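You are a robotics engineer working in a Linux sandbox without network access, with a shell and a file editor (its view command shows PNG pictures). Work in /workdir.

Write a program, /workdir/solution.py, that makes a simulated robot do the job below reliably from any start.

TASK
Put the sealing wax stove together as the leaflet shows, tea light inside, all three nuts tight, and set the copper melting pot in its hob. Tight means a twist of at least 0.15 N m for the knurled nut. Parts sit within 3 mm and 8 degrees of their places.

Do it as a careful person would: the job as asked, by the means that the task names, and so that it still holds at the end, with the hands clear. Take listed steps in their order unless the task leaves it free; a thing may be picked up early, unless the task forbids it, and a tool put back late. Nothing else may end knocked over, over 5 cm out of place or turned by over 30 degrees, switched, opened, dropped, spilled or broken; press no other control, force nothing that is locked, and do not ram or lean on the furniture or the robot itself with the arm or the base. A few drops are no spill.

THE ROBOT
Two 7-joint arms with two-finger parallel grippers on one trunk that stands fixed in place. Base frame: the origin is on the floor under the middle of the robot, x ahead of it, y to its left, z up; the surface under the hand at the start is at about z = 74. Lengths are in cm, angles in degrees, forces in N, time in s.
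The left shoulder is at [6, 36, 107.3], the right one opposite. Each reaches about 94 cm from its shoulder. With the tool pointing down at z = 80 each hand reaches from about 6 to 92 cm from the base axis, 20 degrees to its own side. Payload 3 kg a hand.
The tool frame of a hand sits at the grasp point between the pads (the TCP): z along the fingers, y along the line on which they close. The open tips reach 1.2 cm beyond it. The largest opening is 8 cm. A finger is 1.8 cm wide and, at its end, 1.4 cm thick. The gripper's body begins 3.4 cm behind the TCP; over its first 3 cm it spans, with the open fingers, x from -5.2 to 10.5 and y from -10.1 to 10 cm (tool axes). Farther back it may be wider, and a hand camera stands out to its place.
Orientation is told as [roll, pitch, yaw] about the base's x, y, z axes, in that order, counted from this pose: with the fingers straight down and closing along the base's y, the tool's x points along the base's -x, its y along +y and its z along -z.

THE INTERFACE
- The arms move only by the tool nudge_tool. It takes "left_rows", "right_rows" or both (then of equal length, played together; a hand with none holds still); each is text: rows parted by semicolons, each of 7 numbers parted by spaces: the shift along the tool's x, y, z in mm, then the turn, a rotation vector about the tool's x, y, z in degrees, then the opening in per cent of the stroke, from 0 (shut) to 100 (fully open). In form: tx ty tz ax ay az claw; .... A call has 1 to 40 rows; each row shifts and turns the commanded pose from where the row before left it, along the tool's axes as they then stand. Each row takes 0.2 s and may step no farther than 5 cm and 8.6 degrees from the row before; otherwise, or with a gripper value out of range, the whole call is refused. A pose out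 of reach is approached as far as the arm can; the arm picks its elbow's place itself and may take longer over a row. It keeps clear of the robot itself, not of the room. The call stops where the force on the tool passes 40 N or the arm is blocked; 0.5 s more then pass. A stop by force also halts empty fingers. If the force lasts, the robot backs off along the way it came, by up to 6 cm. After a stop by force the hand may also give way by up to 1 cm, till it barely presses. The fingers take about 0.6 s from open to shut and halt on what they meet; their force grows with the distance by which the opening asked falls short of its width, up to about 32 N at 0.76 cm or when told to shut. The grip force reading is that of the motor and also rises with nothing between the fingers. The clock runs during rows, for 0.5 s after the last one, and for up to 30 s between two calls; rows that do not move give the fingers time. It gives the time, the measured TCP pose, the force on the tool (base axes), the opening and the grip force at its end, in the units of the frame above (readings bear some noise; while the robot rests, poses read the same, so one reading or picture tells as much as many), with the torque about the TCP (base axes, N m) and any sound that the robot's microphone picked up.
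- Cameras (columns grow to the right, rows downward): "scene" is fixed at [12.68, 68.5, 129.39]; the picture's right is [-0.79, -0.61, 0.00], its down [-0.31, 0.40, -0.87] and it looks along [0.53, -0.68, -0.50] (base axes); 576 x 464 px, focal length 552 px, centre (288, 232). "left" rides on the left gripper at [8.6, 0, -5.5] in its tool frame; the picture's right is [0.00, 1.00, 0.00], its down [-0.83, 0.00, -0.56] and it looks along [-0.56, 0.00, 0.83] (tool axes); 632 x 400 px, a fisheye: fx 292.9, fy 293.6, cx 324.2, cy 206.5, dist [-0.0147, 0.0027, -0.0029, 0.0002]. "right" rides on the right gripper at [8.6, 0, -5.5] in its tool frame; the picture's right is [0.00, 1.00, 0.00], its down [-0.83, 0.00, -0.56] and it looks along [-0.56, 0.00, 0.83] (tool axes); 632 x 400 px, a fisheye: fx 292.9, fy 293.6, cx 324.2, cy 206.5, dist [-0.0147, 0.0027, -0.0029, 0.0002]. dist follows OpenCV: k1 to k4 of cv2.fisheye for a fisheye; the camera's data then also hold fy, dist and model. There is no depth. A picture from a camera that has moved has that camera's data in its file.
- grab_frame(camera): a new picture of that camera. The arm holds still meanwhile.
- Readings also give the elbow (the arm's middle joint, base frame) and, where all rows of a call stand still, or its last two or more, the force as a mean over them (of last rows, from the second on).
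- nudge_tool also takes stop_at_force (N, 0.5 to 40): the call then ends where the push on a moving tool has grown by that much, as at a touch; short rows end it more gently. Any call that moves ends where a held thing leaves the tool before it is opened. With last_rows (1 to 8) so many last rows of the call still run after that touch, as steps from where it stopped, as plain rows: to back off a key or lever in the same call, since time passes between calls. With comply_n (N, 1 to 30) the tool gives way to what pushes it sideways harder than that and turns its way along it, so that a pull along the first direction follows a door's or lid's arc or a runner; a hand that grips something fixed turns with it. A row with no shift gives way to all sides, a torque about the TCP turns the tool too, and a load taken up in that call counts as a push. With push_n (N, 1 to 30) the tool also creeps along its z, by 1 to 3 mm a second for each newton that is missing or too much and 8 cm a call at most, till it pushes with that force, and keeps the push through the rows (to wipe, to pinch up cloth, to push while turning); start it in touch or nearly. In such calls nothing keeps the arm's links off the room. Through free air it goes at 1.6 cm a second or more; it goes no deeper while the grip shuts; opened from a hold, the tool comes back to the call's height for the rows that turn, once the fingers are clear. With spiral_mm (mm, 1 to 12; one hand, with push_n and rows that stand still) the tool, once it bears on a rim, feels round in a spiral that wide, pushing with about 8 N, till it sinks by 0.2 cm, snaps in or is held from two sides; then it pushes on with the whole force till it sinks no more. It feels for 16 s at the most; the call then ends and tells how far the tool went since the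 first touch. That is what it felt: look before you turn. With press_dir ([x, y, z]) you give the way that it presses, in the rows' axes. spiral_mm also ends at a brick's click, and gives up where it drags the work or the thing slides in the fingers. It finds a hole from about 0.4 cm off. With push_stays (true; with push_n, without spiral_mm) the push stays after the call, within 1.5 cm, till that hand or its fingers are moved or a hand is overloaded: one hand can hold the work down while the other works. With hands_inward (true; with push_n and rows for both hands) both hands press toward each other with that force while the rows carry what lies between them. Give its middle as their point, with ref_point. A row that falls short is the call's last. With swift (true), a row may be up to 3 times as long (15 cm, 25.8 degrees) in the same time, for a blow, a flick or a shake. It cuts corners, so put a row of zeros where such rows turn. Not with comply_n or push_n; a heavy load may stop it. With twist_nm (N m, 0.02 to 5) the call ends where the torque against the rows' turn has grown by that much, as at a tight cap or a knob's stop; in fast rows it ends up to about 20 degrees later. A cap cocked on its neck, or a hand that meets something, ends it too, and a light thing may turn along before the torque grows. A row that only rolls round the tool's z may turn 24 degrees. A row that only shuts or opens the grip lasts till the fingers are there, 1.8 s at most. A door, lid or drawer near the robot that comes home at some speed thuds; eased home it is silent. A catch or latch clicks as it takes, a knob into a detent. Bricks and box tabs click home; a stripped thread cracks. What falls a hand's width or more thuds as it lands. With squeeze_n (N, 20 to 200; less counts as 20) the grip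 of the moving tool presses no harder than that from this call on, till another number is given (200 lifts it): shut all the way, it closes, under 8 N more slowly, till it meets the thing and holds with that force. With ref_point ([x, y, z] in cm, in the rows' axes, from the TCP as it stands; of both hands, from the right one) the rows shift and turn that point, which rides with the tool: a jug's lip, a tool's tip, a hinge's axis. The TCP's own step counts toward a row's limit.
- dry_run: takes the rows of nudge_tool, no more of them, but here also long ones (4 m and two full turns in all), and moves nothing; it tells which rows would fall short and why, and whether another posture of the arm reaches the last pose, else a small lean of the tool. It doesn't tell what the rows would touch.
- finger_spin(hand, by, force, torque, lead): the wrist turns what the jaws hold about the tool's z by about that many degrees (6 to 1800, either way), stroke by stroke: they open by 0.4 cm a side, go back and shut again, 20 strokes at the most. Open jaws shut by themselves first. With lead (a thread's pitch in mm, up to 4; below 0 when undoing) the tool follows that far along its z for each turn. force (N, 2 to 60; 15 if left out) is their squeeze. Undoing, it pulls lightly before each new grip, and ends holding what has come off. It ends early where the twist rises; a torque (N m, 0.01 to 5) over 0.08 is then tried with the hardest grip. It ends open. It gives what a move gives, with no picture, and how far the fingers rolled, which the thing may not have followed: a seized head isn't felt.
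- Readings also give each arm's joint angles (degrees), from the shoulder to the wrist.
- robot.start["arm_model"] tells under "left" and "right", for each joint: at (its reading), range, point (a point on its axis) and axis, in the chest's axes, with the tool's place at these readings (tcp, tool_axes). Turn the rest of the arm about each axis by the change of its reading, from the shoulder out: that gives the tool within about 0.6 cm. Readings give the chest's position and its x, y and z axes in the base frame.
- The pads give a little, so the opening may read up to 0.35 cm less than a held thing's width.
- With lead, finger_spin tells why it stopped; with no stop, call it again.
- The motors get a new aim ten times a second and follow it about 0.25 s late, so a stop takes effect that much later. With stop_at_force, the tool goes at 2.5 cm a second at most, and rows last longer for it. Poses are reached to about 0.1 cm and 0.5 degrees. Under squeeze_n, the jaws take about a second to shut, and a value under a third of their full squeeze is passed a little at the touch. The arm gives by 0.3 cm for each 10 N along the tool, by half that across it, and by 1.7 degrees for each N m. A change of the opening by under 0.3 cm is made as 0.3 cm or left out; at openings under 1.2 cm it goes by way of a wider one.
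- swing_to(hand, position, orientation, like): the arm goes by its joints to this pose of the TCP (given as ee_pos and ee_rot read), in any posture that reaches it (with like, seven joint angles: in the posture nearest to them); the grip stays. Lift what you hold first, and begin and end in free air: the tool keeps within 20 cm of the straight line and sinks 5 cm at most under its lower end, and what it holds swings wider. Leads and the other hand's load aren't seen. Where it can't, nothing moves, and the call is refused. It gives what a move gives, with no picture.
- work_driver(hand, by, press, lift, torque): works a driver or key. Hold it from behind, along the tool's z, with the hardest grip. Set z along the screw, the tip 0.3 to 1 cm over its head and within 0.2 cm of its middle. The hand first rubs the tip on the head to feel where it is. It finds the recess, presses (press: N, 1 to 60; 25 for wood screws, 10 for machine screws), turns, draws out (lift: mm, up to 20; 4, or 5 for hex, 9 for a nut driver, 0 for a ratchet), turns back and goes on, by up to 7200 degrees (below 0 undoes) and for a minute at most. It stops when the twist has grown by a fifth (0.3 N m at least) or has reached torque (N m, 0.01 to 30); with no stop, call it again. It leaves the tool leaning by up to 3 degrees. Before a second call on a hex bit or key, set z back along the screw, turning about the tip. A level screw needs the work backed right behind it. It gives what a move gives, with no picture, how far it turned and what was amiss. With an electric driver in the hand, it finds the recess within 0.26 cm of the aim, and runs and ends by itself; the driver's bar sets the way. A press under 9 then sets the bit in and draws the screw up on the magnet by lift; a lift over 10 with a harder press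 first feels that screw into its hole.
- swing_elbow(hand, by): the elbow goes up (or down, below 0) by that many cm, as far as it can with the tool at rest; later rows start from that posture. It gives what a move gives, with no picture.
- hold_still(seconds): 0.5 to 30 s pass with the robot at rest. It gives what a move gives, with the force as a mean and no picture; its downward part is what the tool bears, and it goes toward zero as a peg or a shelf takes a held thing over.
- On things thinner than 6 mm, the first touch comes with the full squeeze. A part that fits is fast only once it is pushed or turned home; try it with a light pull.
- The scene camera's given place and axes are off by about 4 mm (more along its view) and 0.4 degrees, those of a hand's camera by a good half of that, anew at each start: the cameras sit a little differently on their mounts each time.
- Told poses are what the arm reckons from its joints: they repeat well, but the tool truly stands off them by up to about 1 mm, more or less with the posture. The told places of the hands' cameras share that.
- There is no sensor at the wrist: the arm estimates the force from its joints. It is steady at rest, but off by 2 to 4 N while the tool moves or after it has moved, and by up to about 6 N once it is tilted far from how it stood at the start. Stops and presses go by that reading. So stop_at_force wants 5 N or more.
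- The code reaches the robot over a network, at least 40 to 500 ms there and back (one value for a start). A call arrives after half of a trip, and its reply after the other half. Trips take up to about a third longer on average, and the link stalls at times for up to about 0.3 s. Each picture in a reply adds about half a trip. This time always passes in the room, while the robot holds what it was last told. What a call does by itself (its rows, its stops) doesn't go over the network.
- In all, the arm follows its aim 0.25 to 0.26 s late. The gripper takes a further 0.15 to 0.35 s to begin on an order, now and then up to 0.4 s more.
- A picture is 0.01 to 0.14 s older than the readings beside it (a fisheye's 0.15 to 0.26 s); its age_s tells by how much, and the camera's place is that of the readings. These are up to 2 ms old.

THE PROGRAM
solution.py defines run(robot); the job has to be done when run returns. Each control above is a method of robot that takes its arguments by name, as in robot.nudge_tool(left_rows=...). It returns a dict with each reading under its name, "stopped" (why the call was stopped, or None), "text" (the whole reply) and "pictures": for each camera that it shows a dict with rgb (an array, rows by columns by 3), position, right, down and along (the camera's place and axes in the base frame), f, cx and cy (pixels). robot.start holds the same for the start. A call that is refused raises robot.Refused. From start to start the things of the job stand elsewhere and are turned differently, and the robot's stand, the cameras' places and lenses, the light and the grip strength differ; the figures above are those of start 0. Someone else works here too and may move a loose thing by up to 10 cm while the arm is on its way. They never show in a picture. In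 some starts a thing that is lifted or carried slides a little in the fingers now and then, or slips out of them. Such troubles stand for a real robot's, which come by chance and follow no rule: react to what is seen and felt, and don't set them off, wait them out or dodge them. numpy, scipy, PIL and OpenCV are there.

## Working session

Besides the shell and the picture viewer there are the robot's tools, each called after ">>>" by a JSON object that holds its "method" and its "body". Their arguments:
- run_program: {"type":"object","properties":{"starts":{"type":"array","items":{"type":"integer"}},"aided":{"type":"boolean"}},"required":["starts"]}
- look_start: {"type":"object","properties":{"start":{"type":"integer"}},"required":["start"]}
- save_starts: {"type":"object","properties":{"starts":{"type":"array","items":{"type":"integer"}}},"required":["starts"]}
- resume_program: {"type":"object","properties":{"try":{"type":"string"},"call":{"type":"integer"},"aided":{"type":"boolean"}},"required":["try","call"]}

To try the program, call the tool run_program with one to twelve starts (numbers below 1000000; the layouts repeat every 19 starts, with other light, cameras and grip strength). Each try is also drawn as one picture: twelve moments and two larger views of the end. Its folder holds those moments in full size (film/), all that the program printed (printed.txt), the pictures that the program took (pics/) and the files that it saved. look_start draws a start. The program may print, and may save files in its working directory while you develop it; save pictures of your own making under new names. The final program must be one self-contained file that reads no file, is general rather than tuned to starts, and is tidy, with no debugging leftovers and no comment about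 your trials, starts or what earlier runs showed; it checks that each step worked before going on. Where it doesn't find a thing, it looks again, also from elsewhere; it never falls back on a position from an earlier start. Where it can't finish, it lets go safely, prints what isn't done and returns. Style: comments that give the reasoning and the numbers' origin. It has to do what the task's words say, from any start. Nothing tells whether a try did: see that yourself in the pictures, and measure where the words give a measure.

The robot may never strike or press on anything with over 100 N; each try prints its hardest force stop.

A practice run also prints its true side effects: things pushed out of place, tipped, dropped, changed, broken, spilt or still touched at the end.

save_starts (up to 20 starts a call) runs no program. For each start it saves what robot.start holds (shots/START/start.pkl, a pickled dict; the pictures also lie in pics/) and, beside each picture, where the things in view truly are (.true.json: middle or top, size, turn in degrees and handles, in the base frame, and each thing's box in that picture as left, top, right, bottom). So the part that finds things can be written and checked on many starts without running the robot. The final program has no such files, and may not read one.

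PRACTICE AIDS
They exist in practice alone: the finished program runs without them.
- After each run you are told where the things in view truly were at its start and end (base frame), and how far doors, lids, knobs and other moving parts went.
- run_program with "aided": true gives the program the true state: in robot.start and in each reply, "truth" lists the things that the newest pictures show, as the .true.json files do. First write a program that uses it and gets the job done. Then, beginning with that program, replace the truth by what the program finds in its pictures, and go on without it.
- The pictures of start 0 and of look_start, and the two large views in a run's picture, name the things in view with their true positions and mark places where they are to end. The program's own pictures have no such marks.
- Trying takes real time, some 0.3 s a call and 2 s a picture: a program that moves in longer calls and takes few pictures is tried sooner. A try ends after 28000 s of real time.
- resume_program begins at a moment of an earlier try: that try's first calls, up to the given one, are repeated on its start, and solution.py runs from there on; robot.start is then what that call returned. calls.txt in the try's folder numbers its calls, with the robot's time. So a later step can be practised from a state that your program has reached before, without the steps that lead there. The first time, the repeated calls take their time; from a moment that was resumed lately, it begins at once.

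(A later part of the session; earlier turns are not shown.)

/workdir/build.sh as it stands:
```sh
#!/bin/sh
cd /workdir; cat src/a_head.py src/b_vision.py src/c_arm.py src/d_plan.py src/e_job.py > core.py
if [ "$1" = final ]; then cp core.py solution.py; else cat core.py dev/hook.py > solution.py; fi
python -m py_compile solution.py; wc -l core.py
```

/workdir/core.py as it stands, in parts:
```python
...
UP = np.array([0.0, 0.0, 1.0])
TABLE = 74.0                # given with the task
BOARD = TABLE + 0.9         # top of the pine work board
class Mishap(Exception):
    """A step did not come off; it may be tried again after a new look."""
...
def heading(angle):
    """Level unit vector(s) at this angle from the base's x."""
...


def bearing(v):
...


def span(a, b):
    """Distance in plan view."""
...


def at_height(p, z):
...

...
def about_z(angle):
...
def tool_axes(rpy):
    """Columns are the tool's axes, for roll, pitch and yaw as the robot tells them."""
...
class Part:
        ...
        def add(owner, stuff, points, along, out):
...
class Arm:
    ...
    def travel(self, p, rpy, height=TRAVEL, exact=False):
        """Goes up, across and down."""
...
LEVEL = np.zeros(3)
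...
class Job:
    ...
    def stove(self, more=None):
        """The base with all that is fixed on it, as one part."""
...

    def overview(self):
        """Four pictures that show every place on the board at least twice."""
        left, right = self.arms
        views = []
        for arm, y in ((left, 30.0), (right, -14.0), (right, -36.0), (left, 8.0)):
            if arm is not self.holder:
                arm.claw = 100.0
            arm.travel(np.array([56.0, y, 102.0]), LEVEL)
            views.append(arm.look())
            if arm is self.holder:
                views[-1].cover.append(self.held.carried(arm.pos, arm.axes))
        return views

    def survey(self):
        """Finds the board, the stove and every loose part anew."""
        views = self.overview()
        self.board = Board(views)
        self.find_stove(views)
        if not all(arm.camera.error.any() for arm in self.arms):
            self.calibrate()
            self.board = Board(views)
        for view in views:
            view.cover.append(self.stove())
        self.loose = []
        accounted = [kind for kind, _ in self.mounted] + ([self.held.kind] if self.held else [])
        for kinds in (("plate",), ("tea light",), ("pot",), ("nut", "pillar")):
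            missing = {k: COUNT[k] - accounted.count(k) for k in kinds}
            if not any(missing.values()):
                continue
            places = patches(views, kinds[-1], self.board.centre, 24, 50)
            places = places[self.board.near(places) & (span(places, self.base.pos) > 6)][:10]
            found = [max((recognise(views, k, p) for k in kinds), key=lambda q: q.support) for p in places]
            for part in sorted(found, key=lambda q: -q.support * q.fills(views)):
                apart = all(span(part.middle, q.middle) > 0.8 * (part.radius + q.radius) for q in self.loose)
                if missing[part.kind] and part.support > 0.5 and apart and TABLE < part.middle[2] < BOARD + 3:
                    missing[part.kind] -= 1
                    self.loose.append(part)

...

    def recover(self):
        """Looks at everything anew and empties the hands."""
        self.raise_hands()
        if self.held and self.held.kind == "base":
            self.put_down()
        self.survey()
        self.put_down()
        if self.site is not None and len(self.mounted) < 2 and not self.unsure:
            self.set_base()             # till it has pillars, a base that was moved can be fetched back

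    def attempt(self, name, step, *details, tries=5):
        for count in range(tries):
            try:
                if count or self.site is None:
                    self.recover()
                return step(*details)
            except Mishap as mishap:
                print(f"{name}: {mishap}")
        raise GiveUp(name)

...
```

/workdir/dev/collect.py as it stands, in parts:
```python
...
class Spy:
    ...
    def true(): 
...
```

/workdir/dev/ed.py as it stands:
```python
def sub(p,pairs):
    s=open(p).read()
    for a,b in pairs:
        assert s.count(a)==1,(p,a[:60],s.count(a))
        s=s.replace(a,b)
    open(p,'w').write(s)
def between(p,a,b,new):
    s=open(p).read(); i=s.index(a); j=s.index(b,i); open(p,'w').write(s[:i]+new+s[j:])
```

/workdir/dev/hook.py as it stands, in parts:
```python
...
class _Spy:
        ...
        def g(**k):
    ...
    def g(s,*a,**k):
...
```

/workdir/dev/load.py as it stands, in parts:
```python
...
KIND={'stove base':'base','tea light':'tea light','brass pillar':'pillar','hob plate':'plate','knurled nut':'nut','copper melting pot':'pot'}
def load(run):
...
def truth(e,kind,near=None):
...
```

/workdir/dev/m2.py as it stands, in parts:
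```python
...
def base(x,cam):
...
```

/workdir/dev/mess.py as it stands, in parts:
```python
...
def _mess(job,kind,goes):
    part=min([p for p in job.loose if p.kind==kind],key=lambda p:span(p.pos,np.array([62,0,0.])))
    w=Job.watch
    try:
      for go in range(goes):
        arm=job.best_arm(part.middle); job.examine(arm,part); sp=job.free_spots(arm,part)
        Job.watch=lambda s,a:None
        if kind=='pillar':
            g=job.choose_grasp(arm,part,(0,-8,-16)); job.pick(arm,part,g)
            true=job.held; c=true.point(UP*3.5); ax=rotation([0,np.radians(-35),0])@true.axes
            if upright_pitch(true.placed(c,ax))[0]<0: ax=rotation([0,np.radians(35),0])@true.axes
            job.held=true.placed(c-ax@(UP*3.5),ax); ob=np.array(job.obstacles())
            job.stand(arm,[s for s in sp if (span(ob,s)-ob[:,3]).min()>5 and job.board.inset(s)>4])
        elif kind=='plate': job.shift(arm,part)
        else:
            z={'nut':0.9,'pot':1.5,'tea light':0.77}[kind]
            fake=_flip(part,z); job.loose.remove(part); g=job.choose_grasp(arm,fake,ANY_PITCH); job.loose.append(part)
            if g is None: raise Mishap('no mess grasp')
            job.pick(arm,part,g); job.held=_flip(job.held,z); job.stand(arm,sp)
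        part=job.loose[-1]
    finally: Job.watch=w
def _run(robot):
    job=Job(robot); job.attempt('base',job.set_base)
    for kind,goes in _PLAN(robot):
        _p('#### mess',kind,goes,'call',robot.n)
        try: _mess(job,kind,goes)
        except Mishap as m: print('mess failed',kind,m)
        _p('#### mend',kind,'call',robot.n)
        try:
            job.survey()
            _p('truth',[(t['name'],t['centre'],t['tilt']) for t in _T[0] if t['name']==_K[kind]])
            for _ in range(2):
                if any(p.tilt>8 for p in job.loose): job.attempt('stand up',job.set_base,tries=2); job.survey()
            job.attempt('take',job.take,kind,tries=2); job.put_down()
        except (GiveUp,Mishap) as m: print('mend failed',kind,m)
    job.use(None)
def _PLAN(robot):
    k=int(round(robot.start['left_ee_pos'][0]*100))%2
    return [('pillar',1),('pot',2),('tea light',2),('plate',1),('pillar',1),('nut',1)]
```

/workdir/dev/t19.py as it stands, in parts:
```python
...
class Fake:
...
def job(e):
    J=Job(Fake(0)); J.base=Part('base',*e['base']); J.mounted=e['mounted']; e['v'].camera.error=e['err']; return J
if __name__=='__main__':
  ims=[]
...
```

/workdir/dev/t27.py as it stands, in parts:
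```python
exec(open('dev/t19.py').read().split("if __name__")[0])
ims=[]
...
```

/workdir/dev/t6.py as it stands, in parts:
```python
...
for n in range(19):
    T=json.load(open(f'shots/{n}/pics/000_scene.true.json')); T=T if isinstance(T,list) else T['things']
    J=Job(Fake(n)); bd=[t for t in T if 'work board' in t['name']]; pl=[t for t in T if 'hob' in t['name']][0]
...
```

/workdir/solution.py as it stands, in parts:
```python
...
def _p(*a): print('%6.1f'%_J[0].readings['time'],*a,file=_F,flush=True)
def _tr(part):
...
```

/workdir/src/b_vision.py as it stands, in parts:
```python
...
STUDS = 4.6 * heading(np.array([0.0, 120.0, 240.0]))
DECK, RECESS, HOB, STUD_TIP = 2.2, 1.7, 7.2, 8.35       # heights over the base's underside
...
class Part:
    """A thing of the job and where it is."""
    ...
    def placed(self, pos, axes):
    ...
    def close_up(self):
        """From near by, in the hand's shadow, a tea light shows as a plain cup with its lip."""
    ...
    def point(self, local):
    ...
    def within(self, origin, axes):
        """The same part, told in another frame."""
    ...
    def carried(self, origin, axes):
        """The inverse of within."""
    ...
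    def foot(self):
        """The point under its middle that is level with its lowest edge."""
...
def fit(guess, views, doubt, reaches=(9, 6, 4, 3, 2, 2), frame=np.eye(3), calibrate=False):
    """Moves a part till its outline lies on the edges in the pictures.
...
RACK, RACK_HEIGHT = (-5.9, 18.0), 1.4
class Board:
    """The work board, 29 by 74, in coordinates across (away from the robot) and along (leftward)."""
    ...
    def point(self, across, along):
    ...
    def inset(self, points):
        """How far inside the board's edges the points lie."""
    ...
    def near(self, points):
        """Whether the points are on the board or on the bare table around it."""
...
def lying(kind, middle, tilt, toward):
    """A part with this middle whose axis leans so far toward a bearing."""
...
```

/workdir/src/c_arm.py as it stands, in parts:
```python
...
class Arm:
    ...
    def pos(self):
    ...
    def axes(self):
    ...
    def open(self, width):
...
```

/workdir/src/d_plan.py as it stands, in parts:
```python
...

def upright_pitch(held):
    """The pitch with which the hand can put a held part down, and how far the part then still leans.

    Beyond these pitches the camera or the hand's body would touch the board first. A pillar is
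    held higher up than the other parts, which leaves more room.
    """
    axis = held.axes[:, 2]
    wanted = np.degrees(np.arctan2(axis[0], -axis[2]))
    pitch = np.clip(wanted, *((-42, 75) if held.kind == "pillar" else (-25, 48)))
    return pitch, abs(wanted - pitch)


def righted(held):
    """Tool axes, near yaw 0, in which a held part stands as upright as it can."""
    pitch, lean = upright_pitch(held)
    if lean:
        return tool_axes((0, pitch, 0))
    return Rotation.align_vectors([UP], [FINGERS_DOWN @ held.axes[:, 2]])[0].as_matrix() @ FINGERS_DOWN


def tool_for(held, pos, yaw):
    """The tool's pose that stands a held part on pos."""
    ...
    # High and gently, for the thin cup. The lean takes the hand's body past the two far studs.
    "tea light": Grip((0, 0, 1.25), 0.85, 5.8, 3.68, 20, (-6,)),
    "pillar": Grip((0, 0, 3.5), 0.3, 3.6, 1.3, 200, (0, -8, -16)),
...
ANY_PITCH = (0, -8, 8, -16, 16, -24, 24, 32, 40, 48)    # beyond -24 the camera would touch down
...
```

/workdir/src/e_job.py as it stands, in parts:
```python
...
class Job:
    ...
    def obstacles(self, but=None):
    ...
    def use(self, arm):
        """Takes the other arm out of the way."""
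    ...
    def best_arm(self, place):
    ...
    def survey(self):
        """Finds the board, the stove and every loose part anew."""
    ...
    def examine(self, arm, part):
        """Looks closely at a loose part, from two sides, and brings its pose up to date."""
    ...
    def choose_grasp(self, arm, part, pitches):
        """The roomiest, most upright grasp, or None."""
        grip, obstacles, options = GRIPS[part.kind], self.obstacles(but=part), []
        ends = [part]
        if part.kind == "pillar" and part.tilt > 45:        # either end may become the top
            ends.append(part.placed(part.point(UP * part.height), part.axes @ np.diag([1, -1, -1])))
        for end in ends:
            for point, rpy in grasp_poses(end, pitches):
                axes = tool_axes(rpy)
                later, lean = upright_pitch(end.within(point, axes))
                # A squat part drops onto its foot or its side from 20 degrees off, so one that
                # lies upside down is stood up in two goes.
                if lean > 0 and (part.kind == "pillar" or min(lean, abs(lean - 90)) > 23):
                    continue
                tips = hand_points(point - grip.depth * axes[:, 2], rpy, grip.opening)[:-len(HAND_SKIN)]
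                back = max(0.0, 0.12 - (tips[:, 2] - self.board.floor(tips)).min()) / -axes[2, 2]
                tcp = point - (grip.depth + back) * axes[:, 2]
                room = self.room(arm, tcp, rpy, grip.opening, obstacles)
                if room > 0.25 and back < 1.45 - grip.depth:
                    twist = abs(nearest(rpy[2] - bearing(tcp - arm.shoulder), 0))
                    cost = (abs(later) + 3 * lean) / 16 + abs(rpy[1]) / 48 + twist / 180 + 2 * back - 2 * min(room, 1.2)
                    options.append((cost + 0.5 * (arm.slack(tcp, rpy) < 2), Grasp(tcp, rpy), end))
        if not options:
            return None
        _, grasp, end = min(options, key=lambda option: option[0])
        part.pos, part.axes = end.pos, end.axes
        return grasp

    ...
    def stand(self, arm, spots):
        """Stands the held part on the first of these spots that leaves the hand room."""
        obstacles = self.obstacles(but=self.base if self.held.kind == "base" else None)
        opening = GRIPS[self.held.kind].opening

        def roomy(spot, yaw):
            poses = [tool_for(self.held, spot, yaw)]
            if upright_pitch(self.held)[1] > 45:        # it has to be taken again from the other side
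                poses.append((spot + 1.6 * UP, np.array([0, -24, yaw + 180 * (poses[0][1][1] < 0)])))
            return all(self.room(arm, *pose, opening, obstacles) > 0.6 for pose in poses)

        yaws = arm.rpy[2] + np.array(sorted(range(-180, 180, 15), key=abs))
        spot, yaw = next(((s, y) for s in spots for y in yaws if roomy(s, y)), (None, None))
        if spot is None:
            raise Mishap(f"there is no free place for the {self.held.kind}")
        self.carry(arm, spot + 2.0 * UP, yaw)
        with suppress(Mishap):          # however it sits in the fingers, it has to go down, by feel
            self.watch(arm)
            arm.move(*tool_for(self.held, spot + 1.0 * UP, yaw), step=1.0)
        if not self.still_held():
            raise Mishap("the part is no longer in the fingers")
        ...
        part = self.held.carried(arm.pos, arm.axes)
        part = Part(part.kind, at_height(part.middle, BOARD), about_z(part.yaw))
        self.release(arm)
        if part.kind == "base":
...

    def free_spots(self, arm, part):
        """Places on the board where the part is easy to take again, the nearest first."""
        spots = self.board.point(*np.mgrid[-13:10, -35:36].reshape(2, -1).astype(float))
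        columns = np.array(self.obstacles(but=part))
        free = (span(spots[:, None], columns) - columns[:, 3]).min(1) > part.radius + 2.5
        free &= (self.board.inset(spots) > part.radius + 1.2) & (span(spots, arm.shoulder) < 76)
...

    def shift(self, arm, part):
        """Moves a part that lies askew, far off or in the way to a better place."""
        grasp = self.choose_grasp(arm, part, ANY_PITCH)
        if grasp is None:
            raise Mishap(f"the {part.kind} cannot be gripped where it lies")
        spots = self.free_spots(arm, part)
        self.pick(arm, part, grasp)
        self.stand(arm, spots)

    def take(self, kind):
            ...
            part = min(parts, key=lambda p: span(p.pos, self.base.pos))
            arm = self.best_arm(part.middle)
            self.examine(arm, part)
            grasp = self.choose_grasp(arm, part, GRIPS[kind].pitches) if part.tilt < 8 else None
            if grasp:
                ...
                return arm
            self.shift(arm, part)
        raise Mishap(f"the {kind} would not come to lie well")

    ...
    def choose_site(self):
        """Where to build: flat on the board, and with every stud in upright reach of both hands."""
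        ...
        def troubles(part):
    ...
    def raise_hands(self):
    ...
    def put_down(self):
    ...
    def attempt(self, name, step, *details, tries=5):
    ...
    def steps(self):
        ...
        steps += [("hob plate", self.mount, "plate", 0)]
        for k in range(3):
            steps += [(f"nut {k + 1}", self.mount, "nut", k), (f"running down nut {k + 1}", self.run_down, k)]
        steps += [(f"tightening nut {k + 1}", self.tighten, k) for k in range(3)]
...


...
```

View /workdir/pics/a.png

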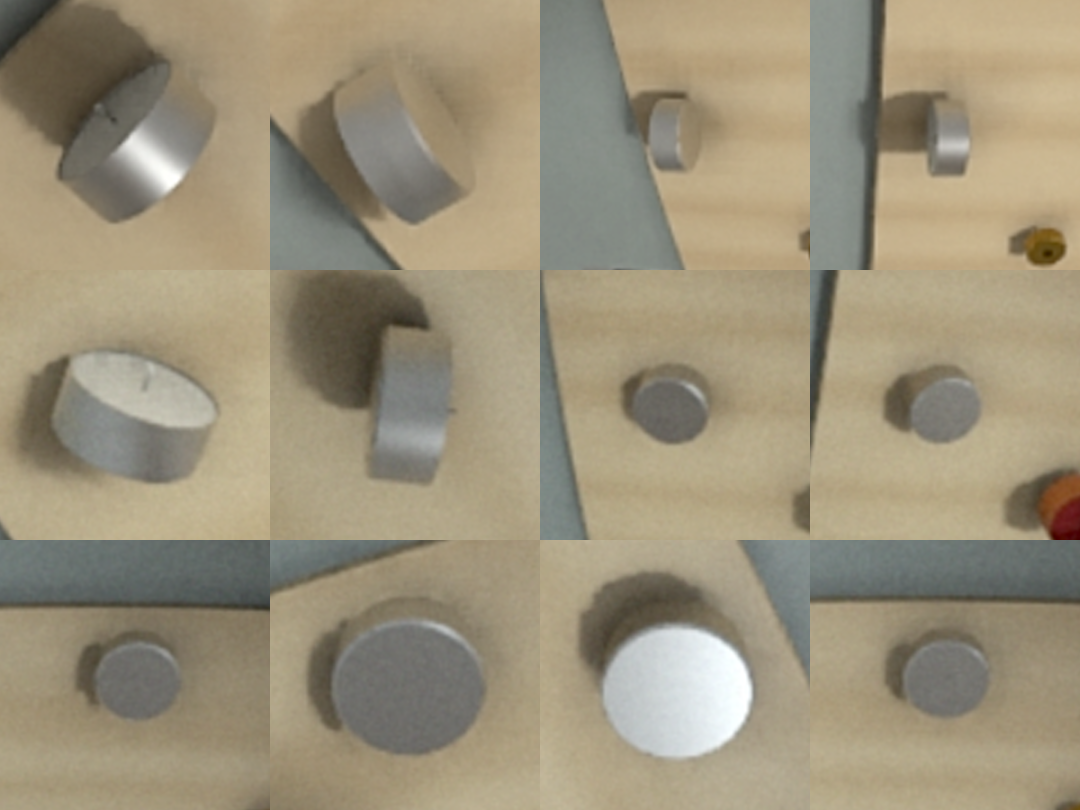

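```bash
cd /workdir && cat > /tmp/e.py <<'EOF'
exec(open('dev/ed.py').read())
between('src/d_plan.py','def upright_pitch','def righted','''def upright_pitch(held):
    """The pitch with which the hand puts a held part down, and how far the part then leans.

    It goes on its foot if it can, else on its side, else as it lay; so one that lies upside down
    is stood up in two goes. Beyond the limits the camera or the hand's body would touch the board
    first. A pillar is held higher up, but only a squat part drops into place from 23 degrees off.
    """
    low, high, play = (-42, 75, 0) if held.kind == "pillar" else (-25, 48, 23)
    wanted = np.degrees(np.arctan2(held.axes[0, 2], -held.axes[2, 2]))
    aims = wanted - np.sign(wanted) * np.array([0, 90, 180])
    pitches = np.clip(aims, low, high)
    pitch = pitches[np.argmin(np.maximum(np.abs(aims - pitches), play))]
    return pitch, abs(wanted - pitch)


''')
sub('src/e_job.py',[
('''                # A squat part drops onto its foot or its side from 20 degrees off, so one that
                # lies upside down is stood up in two goes.
                if lean > 0 and (part.kind == "pillar" or min(lean, abs(lean - 90)) > 23):
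                    continue
''',''),
('''            poses = [tool_for(self.held, spot, yaw)]
            if upright_pitch(self.held)[1] > 45:        # it has to be taken again from the other side
                poses.append((spot + 1.6 * UP, np.array([0, -24, yaw + 180 * (poses[0][1][1] < 0)])))
''','''            poses = [tool_for(self.held, spot, yaw)]
            if upright_pitch(self.held)[1] > 45:        # it has to be taken again, leaning toward its top
                again = np.array([0, -24, yaw + 180 * (self.held.axes[0, 2] < 0)])
                poses += [(spot + 1.6 * UP - aside * heading(again[2]), again) for aside in (0.0, 2.0)]
'''),
('part = Part(part.kind, at_height(part.middle, BOARD), about_z(part.yaw))','''part = part.placed(part.pos + (spot[2] - part.foot[2]) * UP, part.axes if part.tilt > 45 else about_z(part.yaw))'''),
('''        """Places on the board where the part is easy to take again, the nearest first."""
''','''        """Places on the board where the part is easy to take again, the nearest first."""
        if part.kind == "plate":
            return [self.board.point(*RACK) + RACK_HEIGHT * UP]
'''),
('''        grasp = self.choose_grasp(arm, part, ANY_PITCH)
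        if grasp is None:
            raise Mishap(f"the {part.kind} cannot be gripped where it lies")
        spots = self.free_spots(arm, part)
        self.pick(arm, part, grasp)
        self.stand(arm, spots)
''','''        for arm in sorted(self.arms, key=lambda a: span(part.middle, a.shoulder)):
            grasp = self.choose_grasp(arm, part, ANY_PITCH)
            if grasp:
                spots = self.free_spots(arm, part)
                self.pick(self.use(arm), part, grasp)
                return self.stand(arm, spots)
        raise Mishap(f"the {part.kind} cannot be gripped where it lies")
'''),
('def shift(self, arm, part):','def shift(self, part):'),
('''            self.shift(arm, part)
        raise Mishap(f"the {kind} would not''','''            self.shift(part)
        raise Mishap(f"the {kind} would not'''),
('''                self.shift(arm, part)
        if span''','''                self.shift(part)
        if span'''),
('''            arm = self.best_arm(part.middle)
            self.examine(arm, part)
            if troubles(part):''','''            self.examine(self.best_arm(part.middle), part)
            if troubles(part):'''),
])
s=open('dev/mess.py').read().replace('job.shift(arm,part)','''(job.pick(arm,part,job.choose_grasp(arm,part,(0,))),job.stand(arm,[job.board.point(*(np.array(RACK)+d))+0.75*UP for d in ((7.5,1),(0,6))]))''').replace('job.survey()','job.raise_hands(); job.survey(); job.put_down()')
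s=s[:s.index('def _PLAN')]+'''def _PLAN(robot): return [('pillar',1),('plate',1),('nut',2),('pillar',1)]
_cg=Job.choose_grasp;_ONCE=[1]
def _cgo(s,arm,part,pitches):
    if part.kind=='pillar' and part.tilt>45 and _ONCE[0]: _ONCE[0]=0; pitches=(0,8)
    return _cg(s,arm,part,pitches)
Job.choose_grasp=_cgo
'''
s=s.replace("job.attempt('stand up',job.set_base,tries=2); job.raise_hands(); job.survey(); job.put_down()","job.attempt('stand up',job.set_base,tries=2); job.survey()").replace("range(2):\n                if any","range(3):\n                if any")
open('dev/mess.py','w').write(s)
EOF
python /tmp/e.py && ./build.sh && cat > dev/t28.py <<'EOF'
exec(open('dev/t19.py').read().split("if __name__")[0])
import json
rng=np.random.default_rng(1); stats={}
for n in range(19):
  for trial in range(6):
    T=json.load(open(f'shots/{n}/pics/000_scene.true.json')); T=T if isinstance(T,list) else T['things']
    J=Job(Fake(n)); pl=[t for t in T if 'hob' in t['name']][0]
    J.board=Board.__new__(Board); J.board.axes=about_z(pl['yaw']+90); J.board.centre=at_height(pl['centre']-J.board.axes@[-6,18,0],0)
    for t in T:
        k=KIND.get(t['name'])
        if k=='base': J.base=Part(k,at_height(t['centre'],BOARD),about_z(t['yaw']+90))
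        elif k and k!='tea light': J.loose.append(lying(k,np.array(t['centre']),0,180))
    J.site=J.choose_site(); J.base.pos=J.site; J.loose=[p for p in J.loose if p.kind=='plate' or span(p.pos,J.site)>9]
    kind=('pillar','nut')[trial%2]
    if kind=='nut': J.loose=[p for p in J.loose if p.kind in('nut','pot')]; J.mounted={('pillar',k):STUDS[k]+UP*DECK for k in range(3)}; J.mounted['plate',0]=UP*6.8
    p=[q for q in J.loose if q.kind==kind]; p=p[rng.integers(len(p))]; J.loose.remove(p)
    for _ in range(50):
        c=p.pos+rng.uniform(0,6)*heading(rng.uniform(0,360)); ob=np.array(J.obstacles())
        if (span(ob,c)-ob[:,3]).min()>2.4 and abs(J.board.inset(c))>2.3 and J.board.near(c): break
    tilt=90 if kind=='pillar' or trial==3 else 180; p=lying(kind,c,tilt,rng.uniform(0,360)); p.pos[2]+=(BOARD if J.board.inset(c)>0 else TABLE)-p.foot[2]; J.loose.append(p); o=[]
    for a in J.arms:
        for f in ('move','feel','travel','open'): setattr(a,f,lambda *x,**k:None)
    J.use=lambda a:a; J.watch=lambda a:None; J.still_held=lambda:True
    def pick(arm,part,g):
        J.held=part.within(g.tcp,tool_axes(g.rpy)); J.loose.remove(part); J.readings[arm.side+'_ee_rot']=g.rpy; J.readings[arm.side+'_ee_pos']=g.tcp; o.append('%s%d'%(arm.side[0],g.rpy[1]))
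    def carry(arm,pos,yaw):
        tcp,rpy=tool_for(J.held,pos-2*UP,yaw); J.readings[arm.side+'_ee_rot']=rpy; J.readings[arm.side+'_ee_pos']=tcp; o.append('>%d'%rpy[1])
    J.pick=pick; J.carry=carry; t0=time.time()
    try:
        for go in range(5):
            if p.tilt<8: break
            J.shift(p); p=J.loose[-1]
            if p.tilt>45: q=lying(kind,p.middle,90*round(p.tilt/90),bearing(p.axes[:,2])); q.pos[2]+=BOARD-q.foot[2]; J.loose[-1]=p=q
        res='ok%d'%go if p.tilt<8 else 'loop'
    except Mishap as m: res=str(m)
    stats[kind,tilt,res]=stats.get((kind,tilt,res),0)+1
    if not res.startswith('ok') or time.time()-t0>8: print(n,kind,tilt,c[:2],'%.0f'%bearing(p.axes[:,2]),''.join(o),res,'%.0fs'%(time.time()-t0))
for k in sorted(stats): print(k,stats[k])
EOF
timeout 550 python dev/t28.py
```

```text
1449 core.py
0 pillar 90 [65.12  9.89] -18  the pillar cannot be gripped where it lies 0s
0 pillar 90 [79.55 23.37] -89  the pillar cannot be gripped where it lies 0s
1 nut 90 [ 70.59 -13.73] 14  the nut cannot be gripped where it lies 0s
2 pillar 90 [78.55  5.49] -89  the pillar cannot be gripped where it lies 0s
3 pillar 90 [57.13 11.13] -62  the pillar cannot be gripped where it lies 0s
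5 pillar 90 [51.52 31.96] 68  the pillar cannot be gripped where it lies 0s
12 nut 90 [85.63  9.96] -121  the nut cannot be gripped where it lies 0s
13 pillar 90 [60.57 28.16] -7  the pillar cannot be gripped where it lies 0s
14 pillar 90 [63.8  -1.46] 168  the pillar cannot be gripped where it lies 0s
14 pillar 90 [66.68  1.08] 33  the pillar cannot be gripped where it lies 0s
15 nut 90 [73.38 -9.6 ] 95  the nut cannot be gripped where it lies 0s
18 pillar 90 [80.22  6.67] 157 l-16 there is no free place for the pillar 2s
('nut', 90, 'ok1') 11
('nut', 90, 'ok2') 5
('nut', 90, 'the nut cannot be gripped where it lies') 3
('nut', 180, 'ok2') 38
('pillar', 90, 'ok1') 38
('pillar', 90, 'ok2') 10
('pillar', 90, 'the pillar cannot be gripped where it lies') 8
('pillar', 90, 'there is no free place for the pillar') 1
```

```bash
cd /workdir && ./build.sh && cat dev/mess.py >> solution.py && python -m py_compile solution.py
```

```text
1449 core.py
```

>>> {"method": "run_program", "body": {"starts": [2,7,13], "aided": true}}

```text
start 2: the program ran to its end; ended at 550 s after 271 calls; force stops 0; side effects: none; picture: runs/021_start2/film.png
truly, at the start (base frame, cm): stove base middle [65.5, 5.6, 79.0], turned 50.0 degrees; tea light middle [71.7, -30.3, 75.7], turned 9.0 degrees; brass pillar middle [57.6, 30.2, 76.3], turned -99.0 degrees; brass pillar middle [81.6, 5.7, 77.2], turned -96.0 degrees; brass pillar middle [68.1, 40.2, 77.2], turned 103.0 degrees; hob plate middle [68.0, 22.0, 76.5], turned -90.0 degrees; copper melting pot middle [78.0, -16.7, 76.2], turned 76.0 degrees; knurled nut middle [82.6, -10.3, 75.6], turned -81.0 degrees; knurled nut middle [81.0, -22.7, 75.6], turned -136.0 degrees; knurled nut middle [67.4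, -17.3, 75.6], turned -147.0 degrees
truly, at the end (base frame, cm): stove base middle [65.5, 5.6, 79.0], turned 50.0 degrees; tea light middle [71.7, -30.3, 75.7], turned 9.0 degrees; brass pillar middle [57.6, 30.2, 76.3], turned -99.0 degrees; brass pillar middle [74.8, 3.4, 75.5], turned 159.0 degrees; brass pillar middle [68.1, 40.2, 77.2], turned 103.0 degrees; hob plate middle [67.7, 22.0, 76.5], turned -92.0 degrees; copper melting pot middle [78.0, -16.7, 76.2], turned 76.0 degrees; knurled nut middle [82.6, -10.3, 75.6], turned -81.0 degrees; knurled nut middle [81.0, -22.7, 75.6], turned -136.0 degrees; knurled nut middle [67.5, -16.9, 75.6], turned -150.0 degrees; stove work board middle [74.0, 4.0, 75.1], turned -90.0 degrees; stove leaflet middle [103.2, 11.0, 87.3], turned -99.0 degrees
stand up: the pillar has been moved
stand up: the pillar cannot be gripped where it lies
mend failed pillar stand up
stand up: the pillar cannot be gripped where it lies
stand up: the pillar cannot be gripped where it lies
mend failed plate stand up
stand up: the pillar cannot be gripped where it lies
stand up: the pillar cannot be gripped where it lies
mend failed nut stand up
, in _run
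    try: _mess(job,kind,goes)
         ~~~~~^^^^^^^^^^^^^^^
  File "solution.py", line 1550, in _mess
    g=job.choose_grasp(arm,part,(0,-8,-16)); job.pick(arm,part,g)
                                             ~~~~~~~~^^^^^^^^^^^^
  File "solution.py", line 1494, in g
    if before: before(s,*a,**k)
               ~~~~~~^^^^^^^^^^
  File "solution.py", line 1513, in <lambda>
    _wrap('pick',lambda s,r,a,p,g:_p(' picked, hover support %.2f'%_SUP[0]),before=lambda s,a,p,g:_p(' pick',p.kind,g.tcp,g.rpy))
                                                                                                                    ^^^^^
AttributeError: 'NoneType' object has no attribute 'tcp'

start 7: the program ran to its end; ended at 822 s after 368 calls; force stops 0; side effects: none; picture: runs/021_start7/film.png
truly, at the start (base frame, cm): stove base middle [67.2, 4.0, 79.0], turned -90.0 degrees; tea light middle [59.8, -12.7, 75.7], turned 153.0 degrees; brass pillar middle [84.1, 11.9, 77.2], turned 110.0 degrees; brass pillar middle [58.6, 29.4, 76.3], turned 156.0 degrees; brass pillar middle [78.5, 32.5, 77.2], turned -105.0 degrees; hob plate middle [68.0, 22.0, 76.5], turned -90.0 degrees; copper melting pot middle [80.3, -25.2, 76.2], turned 61.0 degrees; knurled nut middle [71.0, -5.8, 75.6], turned 65.0 degrees; knurled nut middle [70.9, -27.9, 75.6], turned -168.0 degrees; knurled nut middle [82.5, -18.9, 75.6], turned 117.0 degrees; stove work board middle [74.0, 4.0, 75.1], turned -90.0 degrees
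truly, at the end (base frame, cm): stove base middle [67.2, 4.0, 79.0], turned -90.0 degrees; tea light middle [59.8, -12.7, 75.7], turned 153.0 degrees; brass pillar middle [61.7, -8.0, 77.2], turned 88.0 degrees; brass pillar middle [58.6, 29.4, 76.3], turned 156.0 degrees; brass pillar middle [78.5, 32.5, 77.2], turned -105.0 degrees; hob plate middle [67.7, 22.0, 76.5], turned -106.0 degrees; copper melting pot middle [80.3, -25.2, 76.2], turned 61.0 degrees; knurled nut middle [67.7, -13.1, 75.6], turned -13.0 degrees; knurled nut middle [70.9, -27.9, 75.6], turned -168.0 degrees; knurled nut middle [82.5, -18.9, 75.6], turned 117.0 degrees
mess failed pillar the part slipped out of the fingers

start 13: the program ran to its end; ended at 811 s after 424 calls; force stops 0; side effects: none; picture: runs/021_start13/film.png
truly, at the start (base frame, cm): stove base middle [60.1, -0.8, 79.0], turned -30.0 degrees; tea light middle [59.0, -29.5, 75.7], turned -137.0 degrees; brass pillar middle [76.9, 18.4, 77.2], turned -31.0 degrees; brass pillar middle [71.8, 26.8, 77.2], turned 29.0 degrees; brass pillar middle [58.4, 33.4, 77.2], turned 4.0 degrees; hob plate middle [62.8, 20.0, 76.5], turned -89.0 degrees; copper melting pot middle [74.6, -30.1, 76.2], turned -49.0 degrees; knurled nut middle [72.7, -9.0, 75.6], turned 53.0 degrees; knurled nut middle [73.1, -17.1, 75.6], turned 12.0 degrees; knurled nut middle [67.5, -29.9, 75.6], turned -99.0 degrees; stove work board middle [69.1, 2.1, 75.1], turned -89.0 degrees
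truly, at the end (base frame, cm): stove base middle [61.1, -0.1, 79.0], turned -29.0 degrees; tea light middle [59.0, -29.5, 75.7], turned -137.0 degrees; brass pillar middle [76.6, 16.3, 77.2], turned -38.0 degrees; brass pillar middle [72.3, 26.9, 77.2], turned 23.0 degrees; brass pillar middle [58.4, 33.4, 77.2], turned 4.0 degrees; hob plate middle [62.6, 20.0, 76.5], turned -120.0 degrees; copper melting pot middle [74.6, -30.1, 76.2], turned -49.0 degrees; knurled nut middle [72.0, -9.8, 75.6], turned 48.0 degrees; knurled nut middle [73.1, -17.1, 75.6], turned 12.0 degrees; knurled nut middle [67.5, -29.9, 75.6], turned -99.0 degrees
stand up: the pillar is no longer where it was seen
stand up: the part slipped out of the fingers
mend failed plate stand up
mess failed nut the part slipped out of the fingers
```

```bash
cd /workdir; f(){ sed -n "$2" runs/021_start$1/trace.txt | grep -v -e elbow -e STOP -e '  site' -e 'feel' -e picked -e '==' -e truth | sed 's/\[(array.*//' | cut -c1-175 | head -$3; }; f 2 '/#### mess pillar/,/#### mess plate/p' 16;  echo; f 7 '/#### mess pillar/,/#### mess nut/p' 30; echo; f 13 '/#### mess plate/,/#### mess pillar/p' 34
```

```text
  50.7 #### mess pillar 1 call 39
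  85.5  examine left pillar [81.61  5.63 74.9 ] err [ 0.01 -0.07  0.  ] tilt 0/0
  85.5  pick pillar [81.57  5.65 78.7 ] [  0  -8 330]
 109.7  stood at [77.65 11.63 80.79]
 109.7 #### mend pillar call 59
 122.5 survey pla(68,22|0.81) tea(72,-30|0.92) pot(78,-17|0.84) nut(67,-17|0.87) nut(81,-22|0.88 t9) pil(58,30|0.83) nut(82,-10|0.73) pil(68,40|0.80) pil(76,9|0.73 t82)
 146.6  examine right nut [ 81.03 -22.67  74.9 ] err [0.03 0.03 0.  ] tilt 0/0
 155.5  examine left pillar [76.27  9.05 75.6 ] err [ 0.03 -0.06  0.07] tilt 91/90
 155.5  pick pillar [76.82 10.   76.27] [ 0.    0.   59.66]
 162.6 !! MISHAP in pick the pillar has been moved pic 27 call 82 
 173.9 survey pla(68,22|0.83) tea(72,-30|0.96) pot(78,-17|0.89) nut(67,-17|0.86) nut(81,-23|0.78) nut(82,-10|0.77) pil(58,30|0.85) pil(68,40|0.79) pil(74,1|0.83 t89)
 199.6  examine left pillar [73.99  1.2  75.6 ] err [ 0.03 -0.06  0.08] tilt 91/90
 199.6 !! MISHAP in shift the pillar cannot be gripped where it lies pic 33 call 95 
 199.6 #### mess plate 1 call 95
 545.2 #### mess pillar 1 call 267
 549.9  examine left pillar [74.    1.23 75.59] err [ 0.03 -0.03  0.09] tilt 90/90

  60.8 #### mess pillar 1 call 38
  90.5  examine left pillar [84.13 11.94 74.9 ] err [0.03 0.04 0.  ] tilt 0/0
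  90.5  pick pillar [84.09 11.95 78.7 ] [  0  -8 345]
 101.3 !! MISHAP in send the part slipped out of the fingers pic 18 call 50 
 101.3 #### mend pillar call 50
 113.2 survey pla(68,22|0.81) tea(60,-13|0.96) pot(80,-25|0.91) nut(71,-6|0.94) nut(71,-28|0.86) nut(82,-19|0.77) pil(58,29|0.83) pil(78,33|0.83) pil(84,12|0.78)
 134.5  examine left pillar [84.08 11.9  74.9 ] err [-0.02  0.1   0.  ] tilt 0/0
 134.5  pick pillar [84.04 11.91 78.7 ] [  0  -8 345]
 152.2  watch pic 26 op 1.30  err [0.02 0.05 0.04] tilt 0/1
 159.8  stood at [78.64 14.09 81.23]
 159.8 #### mess plate 1 call 77
 166.6  examine left plate [68.02 22.08 76.32] err [0.02 0.08 0.02] tilt 0/0 dyaw 0.1
 166.6  pick plate [69.84 25.25 76.82] [  0.    0.  -29.9]
 189.4  stood at [77.82 25.6  79.13]
 189.4 #### mend plate call 93
 203.0 survey pla(75,23|0.79 t9) tea(60,-13|0.95) pot(80,-25|0.94) nut(71,-6|0.91) nut(71,-28|0.86) nut(82,-19|0.71) pil(58,30|0.82) pil(78,33|0.84) pil(79,14|0.82)
 228.8  examine left plate [75.2  23.1  75.81] err [0.03 0.1  0.  ] tilt 9/9 dyaw 0.1
 228.8  pick plate [77.78 25.7  76.27] [  0.     0.   -44.73]
 247.1  watch pic 37 op 4.36  err [-0.01 -0.02  0.05] tilt 1/1 dyaw 1.3
 254.8  stood at [70.13 24.7  79.67]
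 266.7 survey pla(68,22|0.85) tea(60,-13|0.90) pot(80,-25|0.93) nut(71,-6|0.92) nut(71,-28|0.82) nut(82,-19|0.71) pil(59,29|0.80) pil(78,33|0.84) pil(79,14|0.83)
 288.0  examine left plate [67.73 22.13 76.32] err [0.03 0.03 0.02] tilt 0/0 dyaw 0.3
 288.0  pick plate [68.63 18.59 76.81] [ 0.   0.  14.3]
 307.2  watch pic 45 op 4.36  err [0.02 0.11 0.03] tilt 0/0 dyaw 0.3
 314.9  stood at [68.55 18.44 79.29]
 314.9 #### mess nut 2 call 149
 590.8 #### mess pillar 1 call 269
 601.5  examine left pillar [78.71 14.03 74.9 ] err [0.01 0.03 0.  ] tilt 0/0
 601.5  pick pillar [78.71 14.03 78.7 ] [  0   0 330]
 625.4  stood at [78.58 13.91 80.77]

 334.8 #### mess plate 1 call 185
 340.4  examine left plate [62.74 20.01 76.38] err [0.04 0.01 0.08] tilt 0/0 dyaw 0.1
 340.4  pick plate [64.51 23.21 76.89] [  0.     0.   -28.94]
 363.5  stood at [73.22 22.95 78.63]
 363.5 #### mend plate call 204
 375.1 survey pla(70,21|0.79 t9) tea(59,-29|0.95) pot(75,-30|0.91) nut(73,-9|0.88) nut(73,-17|0.85) nut(67,-30|0.80) pil(58,33|0.74) pil(76,17|0.73) pil(59,17|0.59 t90)
 401.7  examine left plate [70.1  21.09 75.83] err [ 0.03 -0.01  0.03] tilt 9/8 dyaw -0.5
 401.7  pick plate [70.17 17.43 76.33] [0. 0. 1.]
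 419.1 !! MISHAP in watch the plate is not in the fingers as it should be pic 69 call 229 
 424.7  stood at [62.48 16.34 79.84]
 430.3 !! MISHAP in examine the pillar is no longer where it was seen pic 71 call 236 
 439.8 survey pla(62,20|0.78) tea(59,-29|0.95) pot(75,-30|0.93) nut(73,-9|0.87) nut(73,-17|0.84) nut(68,-30|0.82) pil(58,34|0.78) pil(76,17|0.71) pil(67,30|0.70 t92)
 461.0  examine left pillar [67.56 30.5  75.71] err [-0.    0.03  0.19] tilt 90/90
 461.0  pick pillar [70.66 28.87 76.27] [  0.     0.   -27.68]
 473.3 !! MISHAP in send the part slipped out of the fingers pic 78 call 256 
 473.3 #### mess nut 2 call 256
 482.0  examine right nut [72.64 -8.98 74.9 ] err [-0.06  0.02  0.  ] tilt 0/0
 482.0  pick nut [72.82 -9.15 76.55] [  0 -24 135]
 495.4 !! MISHAP in send the part slipped out of the fingers pic 81 call 269 
 495.4 #### mend nut call 269
 508.5 survey pla(62,20|0.80) tea(59,-29|0.95) pot(75,-30|0.93) nut(72,-10|0.86) nut(73,-17|0.87) nut(68,-30|0.86) pil(58,34|0.81) pil(76,17|0.75) pil(68,30|0.73 t83)
 528.3  examine left pillar [68.14 30.08 75.72] err [0.03 0.03 0.2 ] tilt 90/90
 528.3  pick pillar [71.17 28.33 76.27] [  0.     0.   -29.96]
 545.7  watch pic 89 op 1.20  err [-0.04  0.04  0.16] tilt 90/91
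 551.6  stood at [72.26 27.05 78.67]
 562.5 survey pla(62,20|0.79) tea(59,-29|0.95) pot(75,-30|0.94) nut(72,-10|0.86) nut(73,-17|0.87) nut(68,-30|0.82) pil(58,34|0.77) pil(76,17|0.73) pil(72,26|0.72 t81)
 585.4  examine left pillar [72.34 25.94 75.57] err [0.03 0.04 0.15] tilt 88/90
 585.4  pick pillar [72.34 26.62 76.55] [  0.   -24.    90.28]
 604.3  watch pic 97 op 1.23 SLIDE [ 0.39 -0.02 -0.23] err [-0.08  0.29  0.39] tilt 3/178
 610.6  stood at [72.3  27.92 81.29]
 621.9 survey pla(62,20|0.83) tea(59,-29|0.95) pot(75,-30|0.93) nut(72,-10|0.88) nut(67,-30|0.86) nut(73,-17|0.85) pil(72,27|0.78) pil(58,34|0.74) pil(76,17|0.74)
 646.0  examine right nut [72.5  -9.71 74.9 ] err [-0.    0.09  0.  ] tilt 0/0
 646.0  pick nut [72.5  -9.71 76.35] [ 0  0 30]
 658.5  watch pic 105 op 2.40  err [0.03 0.01 0.  ] tilt 0/0
```

```bash
cd /workdir && cat > dev/t29.py <<'EOF'
exec(open('dev/t19.py').read().split("if __name__")[0])
R={}
for d in sorted(glob.glob('runs/018_start*'))+sorted(glob.glob('runs/017_start*')):
    run=d.split('/')[1]; L,C=load(run)
    for i,e in enumerate(L):
        if e['tag']!='watch' or not e['held'] or not e['truth']: continue
        J=job(e); v=e['v']; part=Part(*e['held']).carried(v.tcp,v.axes); v.cover=[J.stove()]*(part.kind!='base')
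        doubt=np.array([0.04,0.04,0.15,0.005,0.06 if part.kind=='pillar' else 0.005,0.03]); shape=part.close_up()
        s=max((fit(shape.placed(part.pos-dr*UP,part.axes),[v],doubt,(4,3,2,2),v.axes) for dr in np.arange(-0.4,1.3,0.2)),key=lambda p:p.support)
        T=truth(e,part.kind,part.middle)
        if not T: continue
        h={'base':4.15,'tea light':.8}.get(part.kind,part.height/2)
        R.setdefault(part.kind,[]).append((s.support,s.point(UP*h)[2]-T[0]['centre'][2],part.point(UP*h)[2]-T[0]['centre'][2],run[4:],i))
for k,r in R.items():
    r.sort(); print(k,len(r),'lowest',' '.join('%.2f/%.2f(%s:%d)'%(a,b,n,i) for a,b,c,n,i in r[:5]))
    r.sort(key=lambda x:-abs(x[1])); print('   worst z',' '.join('%.2f/%.2f/%.2f(%s:%d)'%x for x in r[:5]))
EOF
timeout 560 python dev/t29.py; grep -h 'hover support' runs/01[78]*/trace.txt | awk '{print $NF}' | sort -n | head -8 | xargs; grep -h ' measure' runs/018*/trace.txt | grep -v None | sed 's/.*(\(.*\), .) /\1 /' | awk '{print $1,$(NF-3)}' | head -0
```

```text
tea light 76 lowest 0.62/-0.07(start50:48) 0.64/-0.06(start29:48) 0.65/0.04(start29:72) 0.65/0.02(start46:33) 0.65/-0.02(start31:34)
   worst z 0.71/0.17/0.02(start56:37) 0.78/0.13/0.06(start39:33) 0.79/0.12/0.03(start37:40) 0.71/0.12/0.05(start31:46) 0.82/0.12/0.06(start34:40)
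base 18 lowest 0.75/0.07(start29:19) 0.77/0.09(start48:19) 0.81/0.08(start54:19) 0.83/0.00(start49:23) 0.84/0.03(start42:23)
   worst z 0.92/0.10/0.06(start31:17) 0.87/0.09/0.03(start37:16) 0.77/0.09/0.06(start48:19) 0.81/0.08/-0.04(start54:19) 0.87/0.08/0.05(start38:23)
pillar 90 lowest 0.57/0.14(start47:52) 0.67/0.08(start25:47) 0.69/0.09(start42:53) 0.70/0.10(start25:40) 0.72/0.19(start48:59)
   worst z 0.81/0.24/-0.02(start47:44) 0.80/0.24/0.24(start47:45) 0.91/0.20/0.00(start47:37) 0.90/0.19/0.03(start31:94) 0.72/0.19/0.08(start48:59)
plate 47 lowest 0.57/0.08(start39:60) 0.58/0.11(start56:64) 0.58/0.06(start46:59) 0.59/0.16(start47:59) 0.59/0.10(start37:91)
   worst z 0.76/0.19/-0.17(start34:67) 0.77/0.17/0.21(start34:68) 0.59/0.16/0.09(start47:59) 0.62/0.15/-0.04(start42:68) 0.74/0.15/0.03(start48:87)
nut 108 lowest 0.58/0.05(start34:78) 0.58/0.06(start20:77) 0.60/0.01(start25:70) 0.60/0.06(start53:100) 0.61/0.05(start50:98)
   worst z 0.75/0.19/-0.02(start47:73) 0.82/0.15/0.20(start47:74) 0.68/-0.14/-0.03(start31:128) 0.74/0.13/0.02(start56:73) 0.72/0.13/0.07(start56:81)
pot 18 lowest 0.55/0.06(start56:106) 0.62/0.10(start23:108) 0.62/0.06(start42:116) 0.63/0.08(start23:107) 0.63/0.05(start53:114)
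   worst z 0.80/0.13/0.02(start47:96) 0.73/0.13/0.10(start48:131) 0.68/0.12/0.30(start56:105) 0.74/0.12/-0.02(start23:106) 0.75/0.11/0.03(start46:99)
0.57 0.58 0.62 0.64 0.65 0.66 0.68 0.68
```

```bash
cd /workdir && cat > /tmp/e.py <<'EOF'
exec(open('dev/ed.py').read())
sub('src/e_job.py',[
('''    def overview(self):
        """Four pictures that show every place on the board at least twice."""
''','''    def overview(self, aside):
        """Four pictures that show every place on the board at least twice; aside shifts and turns them."""
'''),
('arm.travel(np.array([56.0, y, 102.0]), LEVEL)','arm.travel(np.array([56.0 + 3 * aside, y + 4 * aside, 102.0]), 15 * aside * UP)'),
('''    def survey(self):
        """Finds the board, the stove and every loose part anew."""
        views = self.overview()
''','''    def survey(self, aside=0):
        """Finds the board, the stove and every loose part anew."""
        views = self.overview(aside)
'''),
('''    def recover(self):
''','''    def recover(self, aside):
'''),
('''        self.survey()
        self.put_down()''','''        self.survey(aside)
        self.put_down()'''),
('''    def attempt(self, name, step, *details, tries=5):
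        for count in range(tries):
            try:
                if count or self.site is None:
                    self.recover()
''','''    def attempt(self, name, step, *details):
        """Does a step. After a mishap it looks round and tries again, from ever other viewpoints."""
        for count, aside in enumerate((0, 0, 1, -1, 0.5, 0)):
            try:
                if count or self.site is None:
                    self.recover(aside)
'''),
])
EOF
python /tmp/e.py && ./build.sh && cat >> solution.py <<'EOF'
def _run(robot):
    job=Job(robot)
    for a in (1,0,-1,0.5):
        job.survey(a); _p(a,job.board.centre,bearing(job.board.axes[:,0]),len(job.loose),max(np.linalg.norm(np.fromstring(_tr(p).split('[')[1].split(']')[0],sep=' ')) for p in job.loose if 'err' in _tr(p) and min(np.linalg.norm(t['centre']-p.middle) for t in _T[0])<3))
EOF
python - <<'EOF'
import ast,re
s=open('/workdir/core.py').read(); t=ast.parse(s)
names=set()
for n in ast.walk(t):
    if isinstance(n,(ast.FunctionDef,ast.ClassDef)): names.add(n.name)
    if isinstance(n,ast.Assign):
        for x in ast.walk(n):
            if isinstance(x,ast.Name) and isinstance(x.ctx,ast.Store): names.add(x.id)
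            if isinstance(x,ast.Attribute) and isinstance(x.ctx,ast.Store): names.add(x.attr)
    if isinstance(n,ast.alias): names.add(n.asname or n.name)
print([n for n in names if len(re.findall(r'\b%s\b'%re.escape(n),s))<2])
for i,l in enumerate(s.split('\n')):
    if len(l)>120: print(i+1,len(l))
EOF
```

```text
1450 core.py
['run']
```

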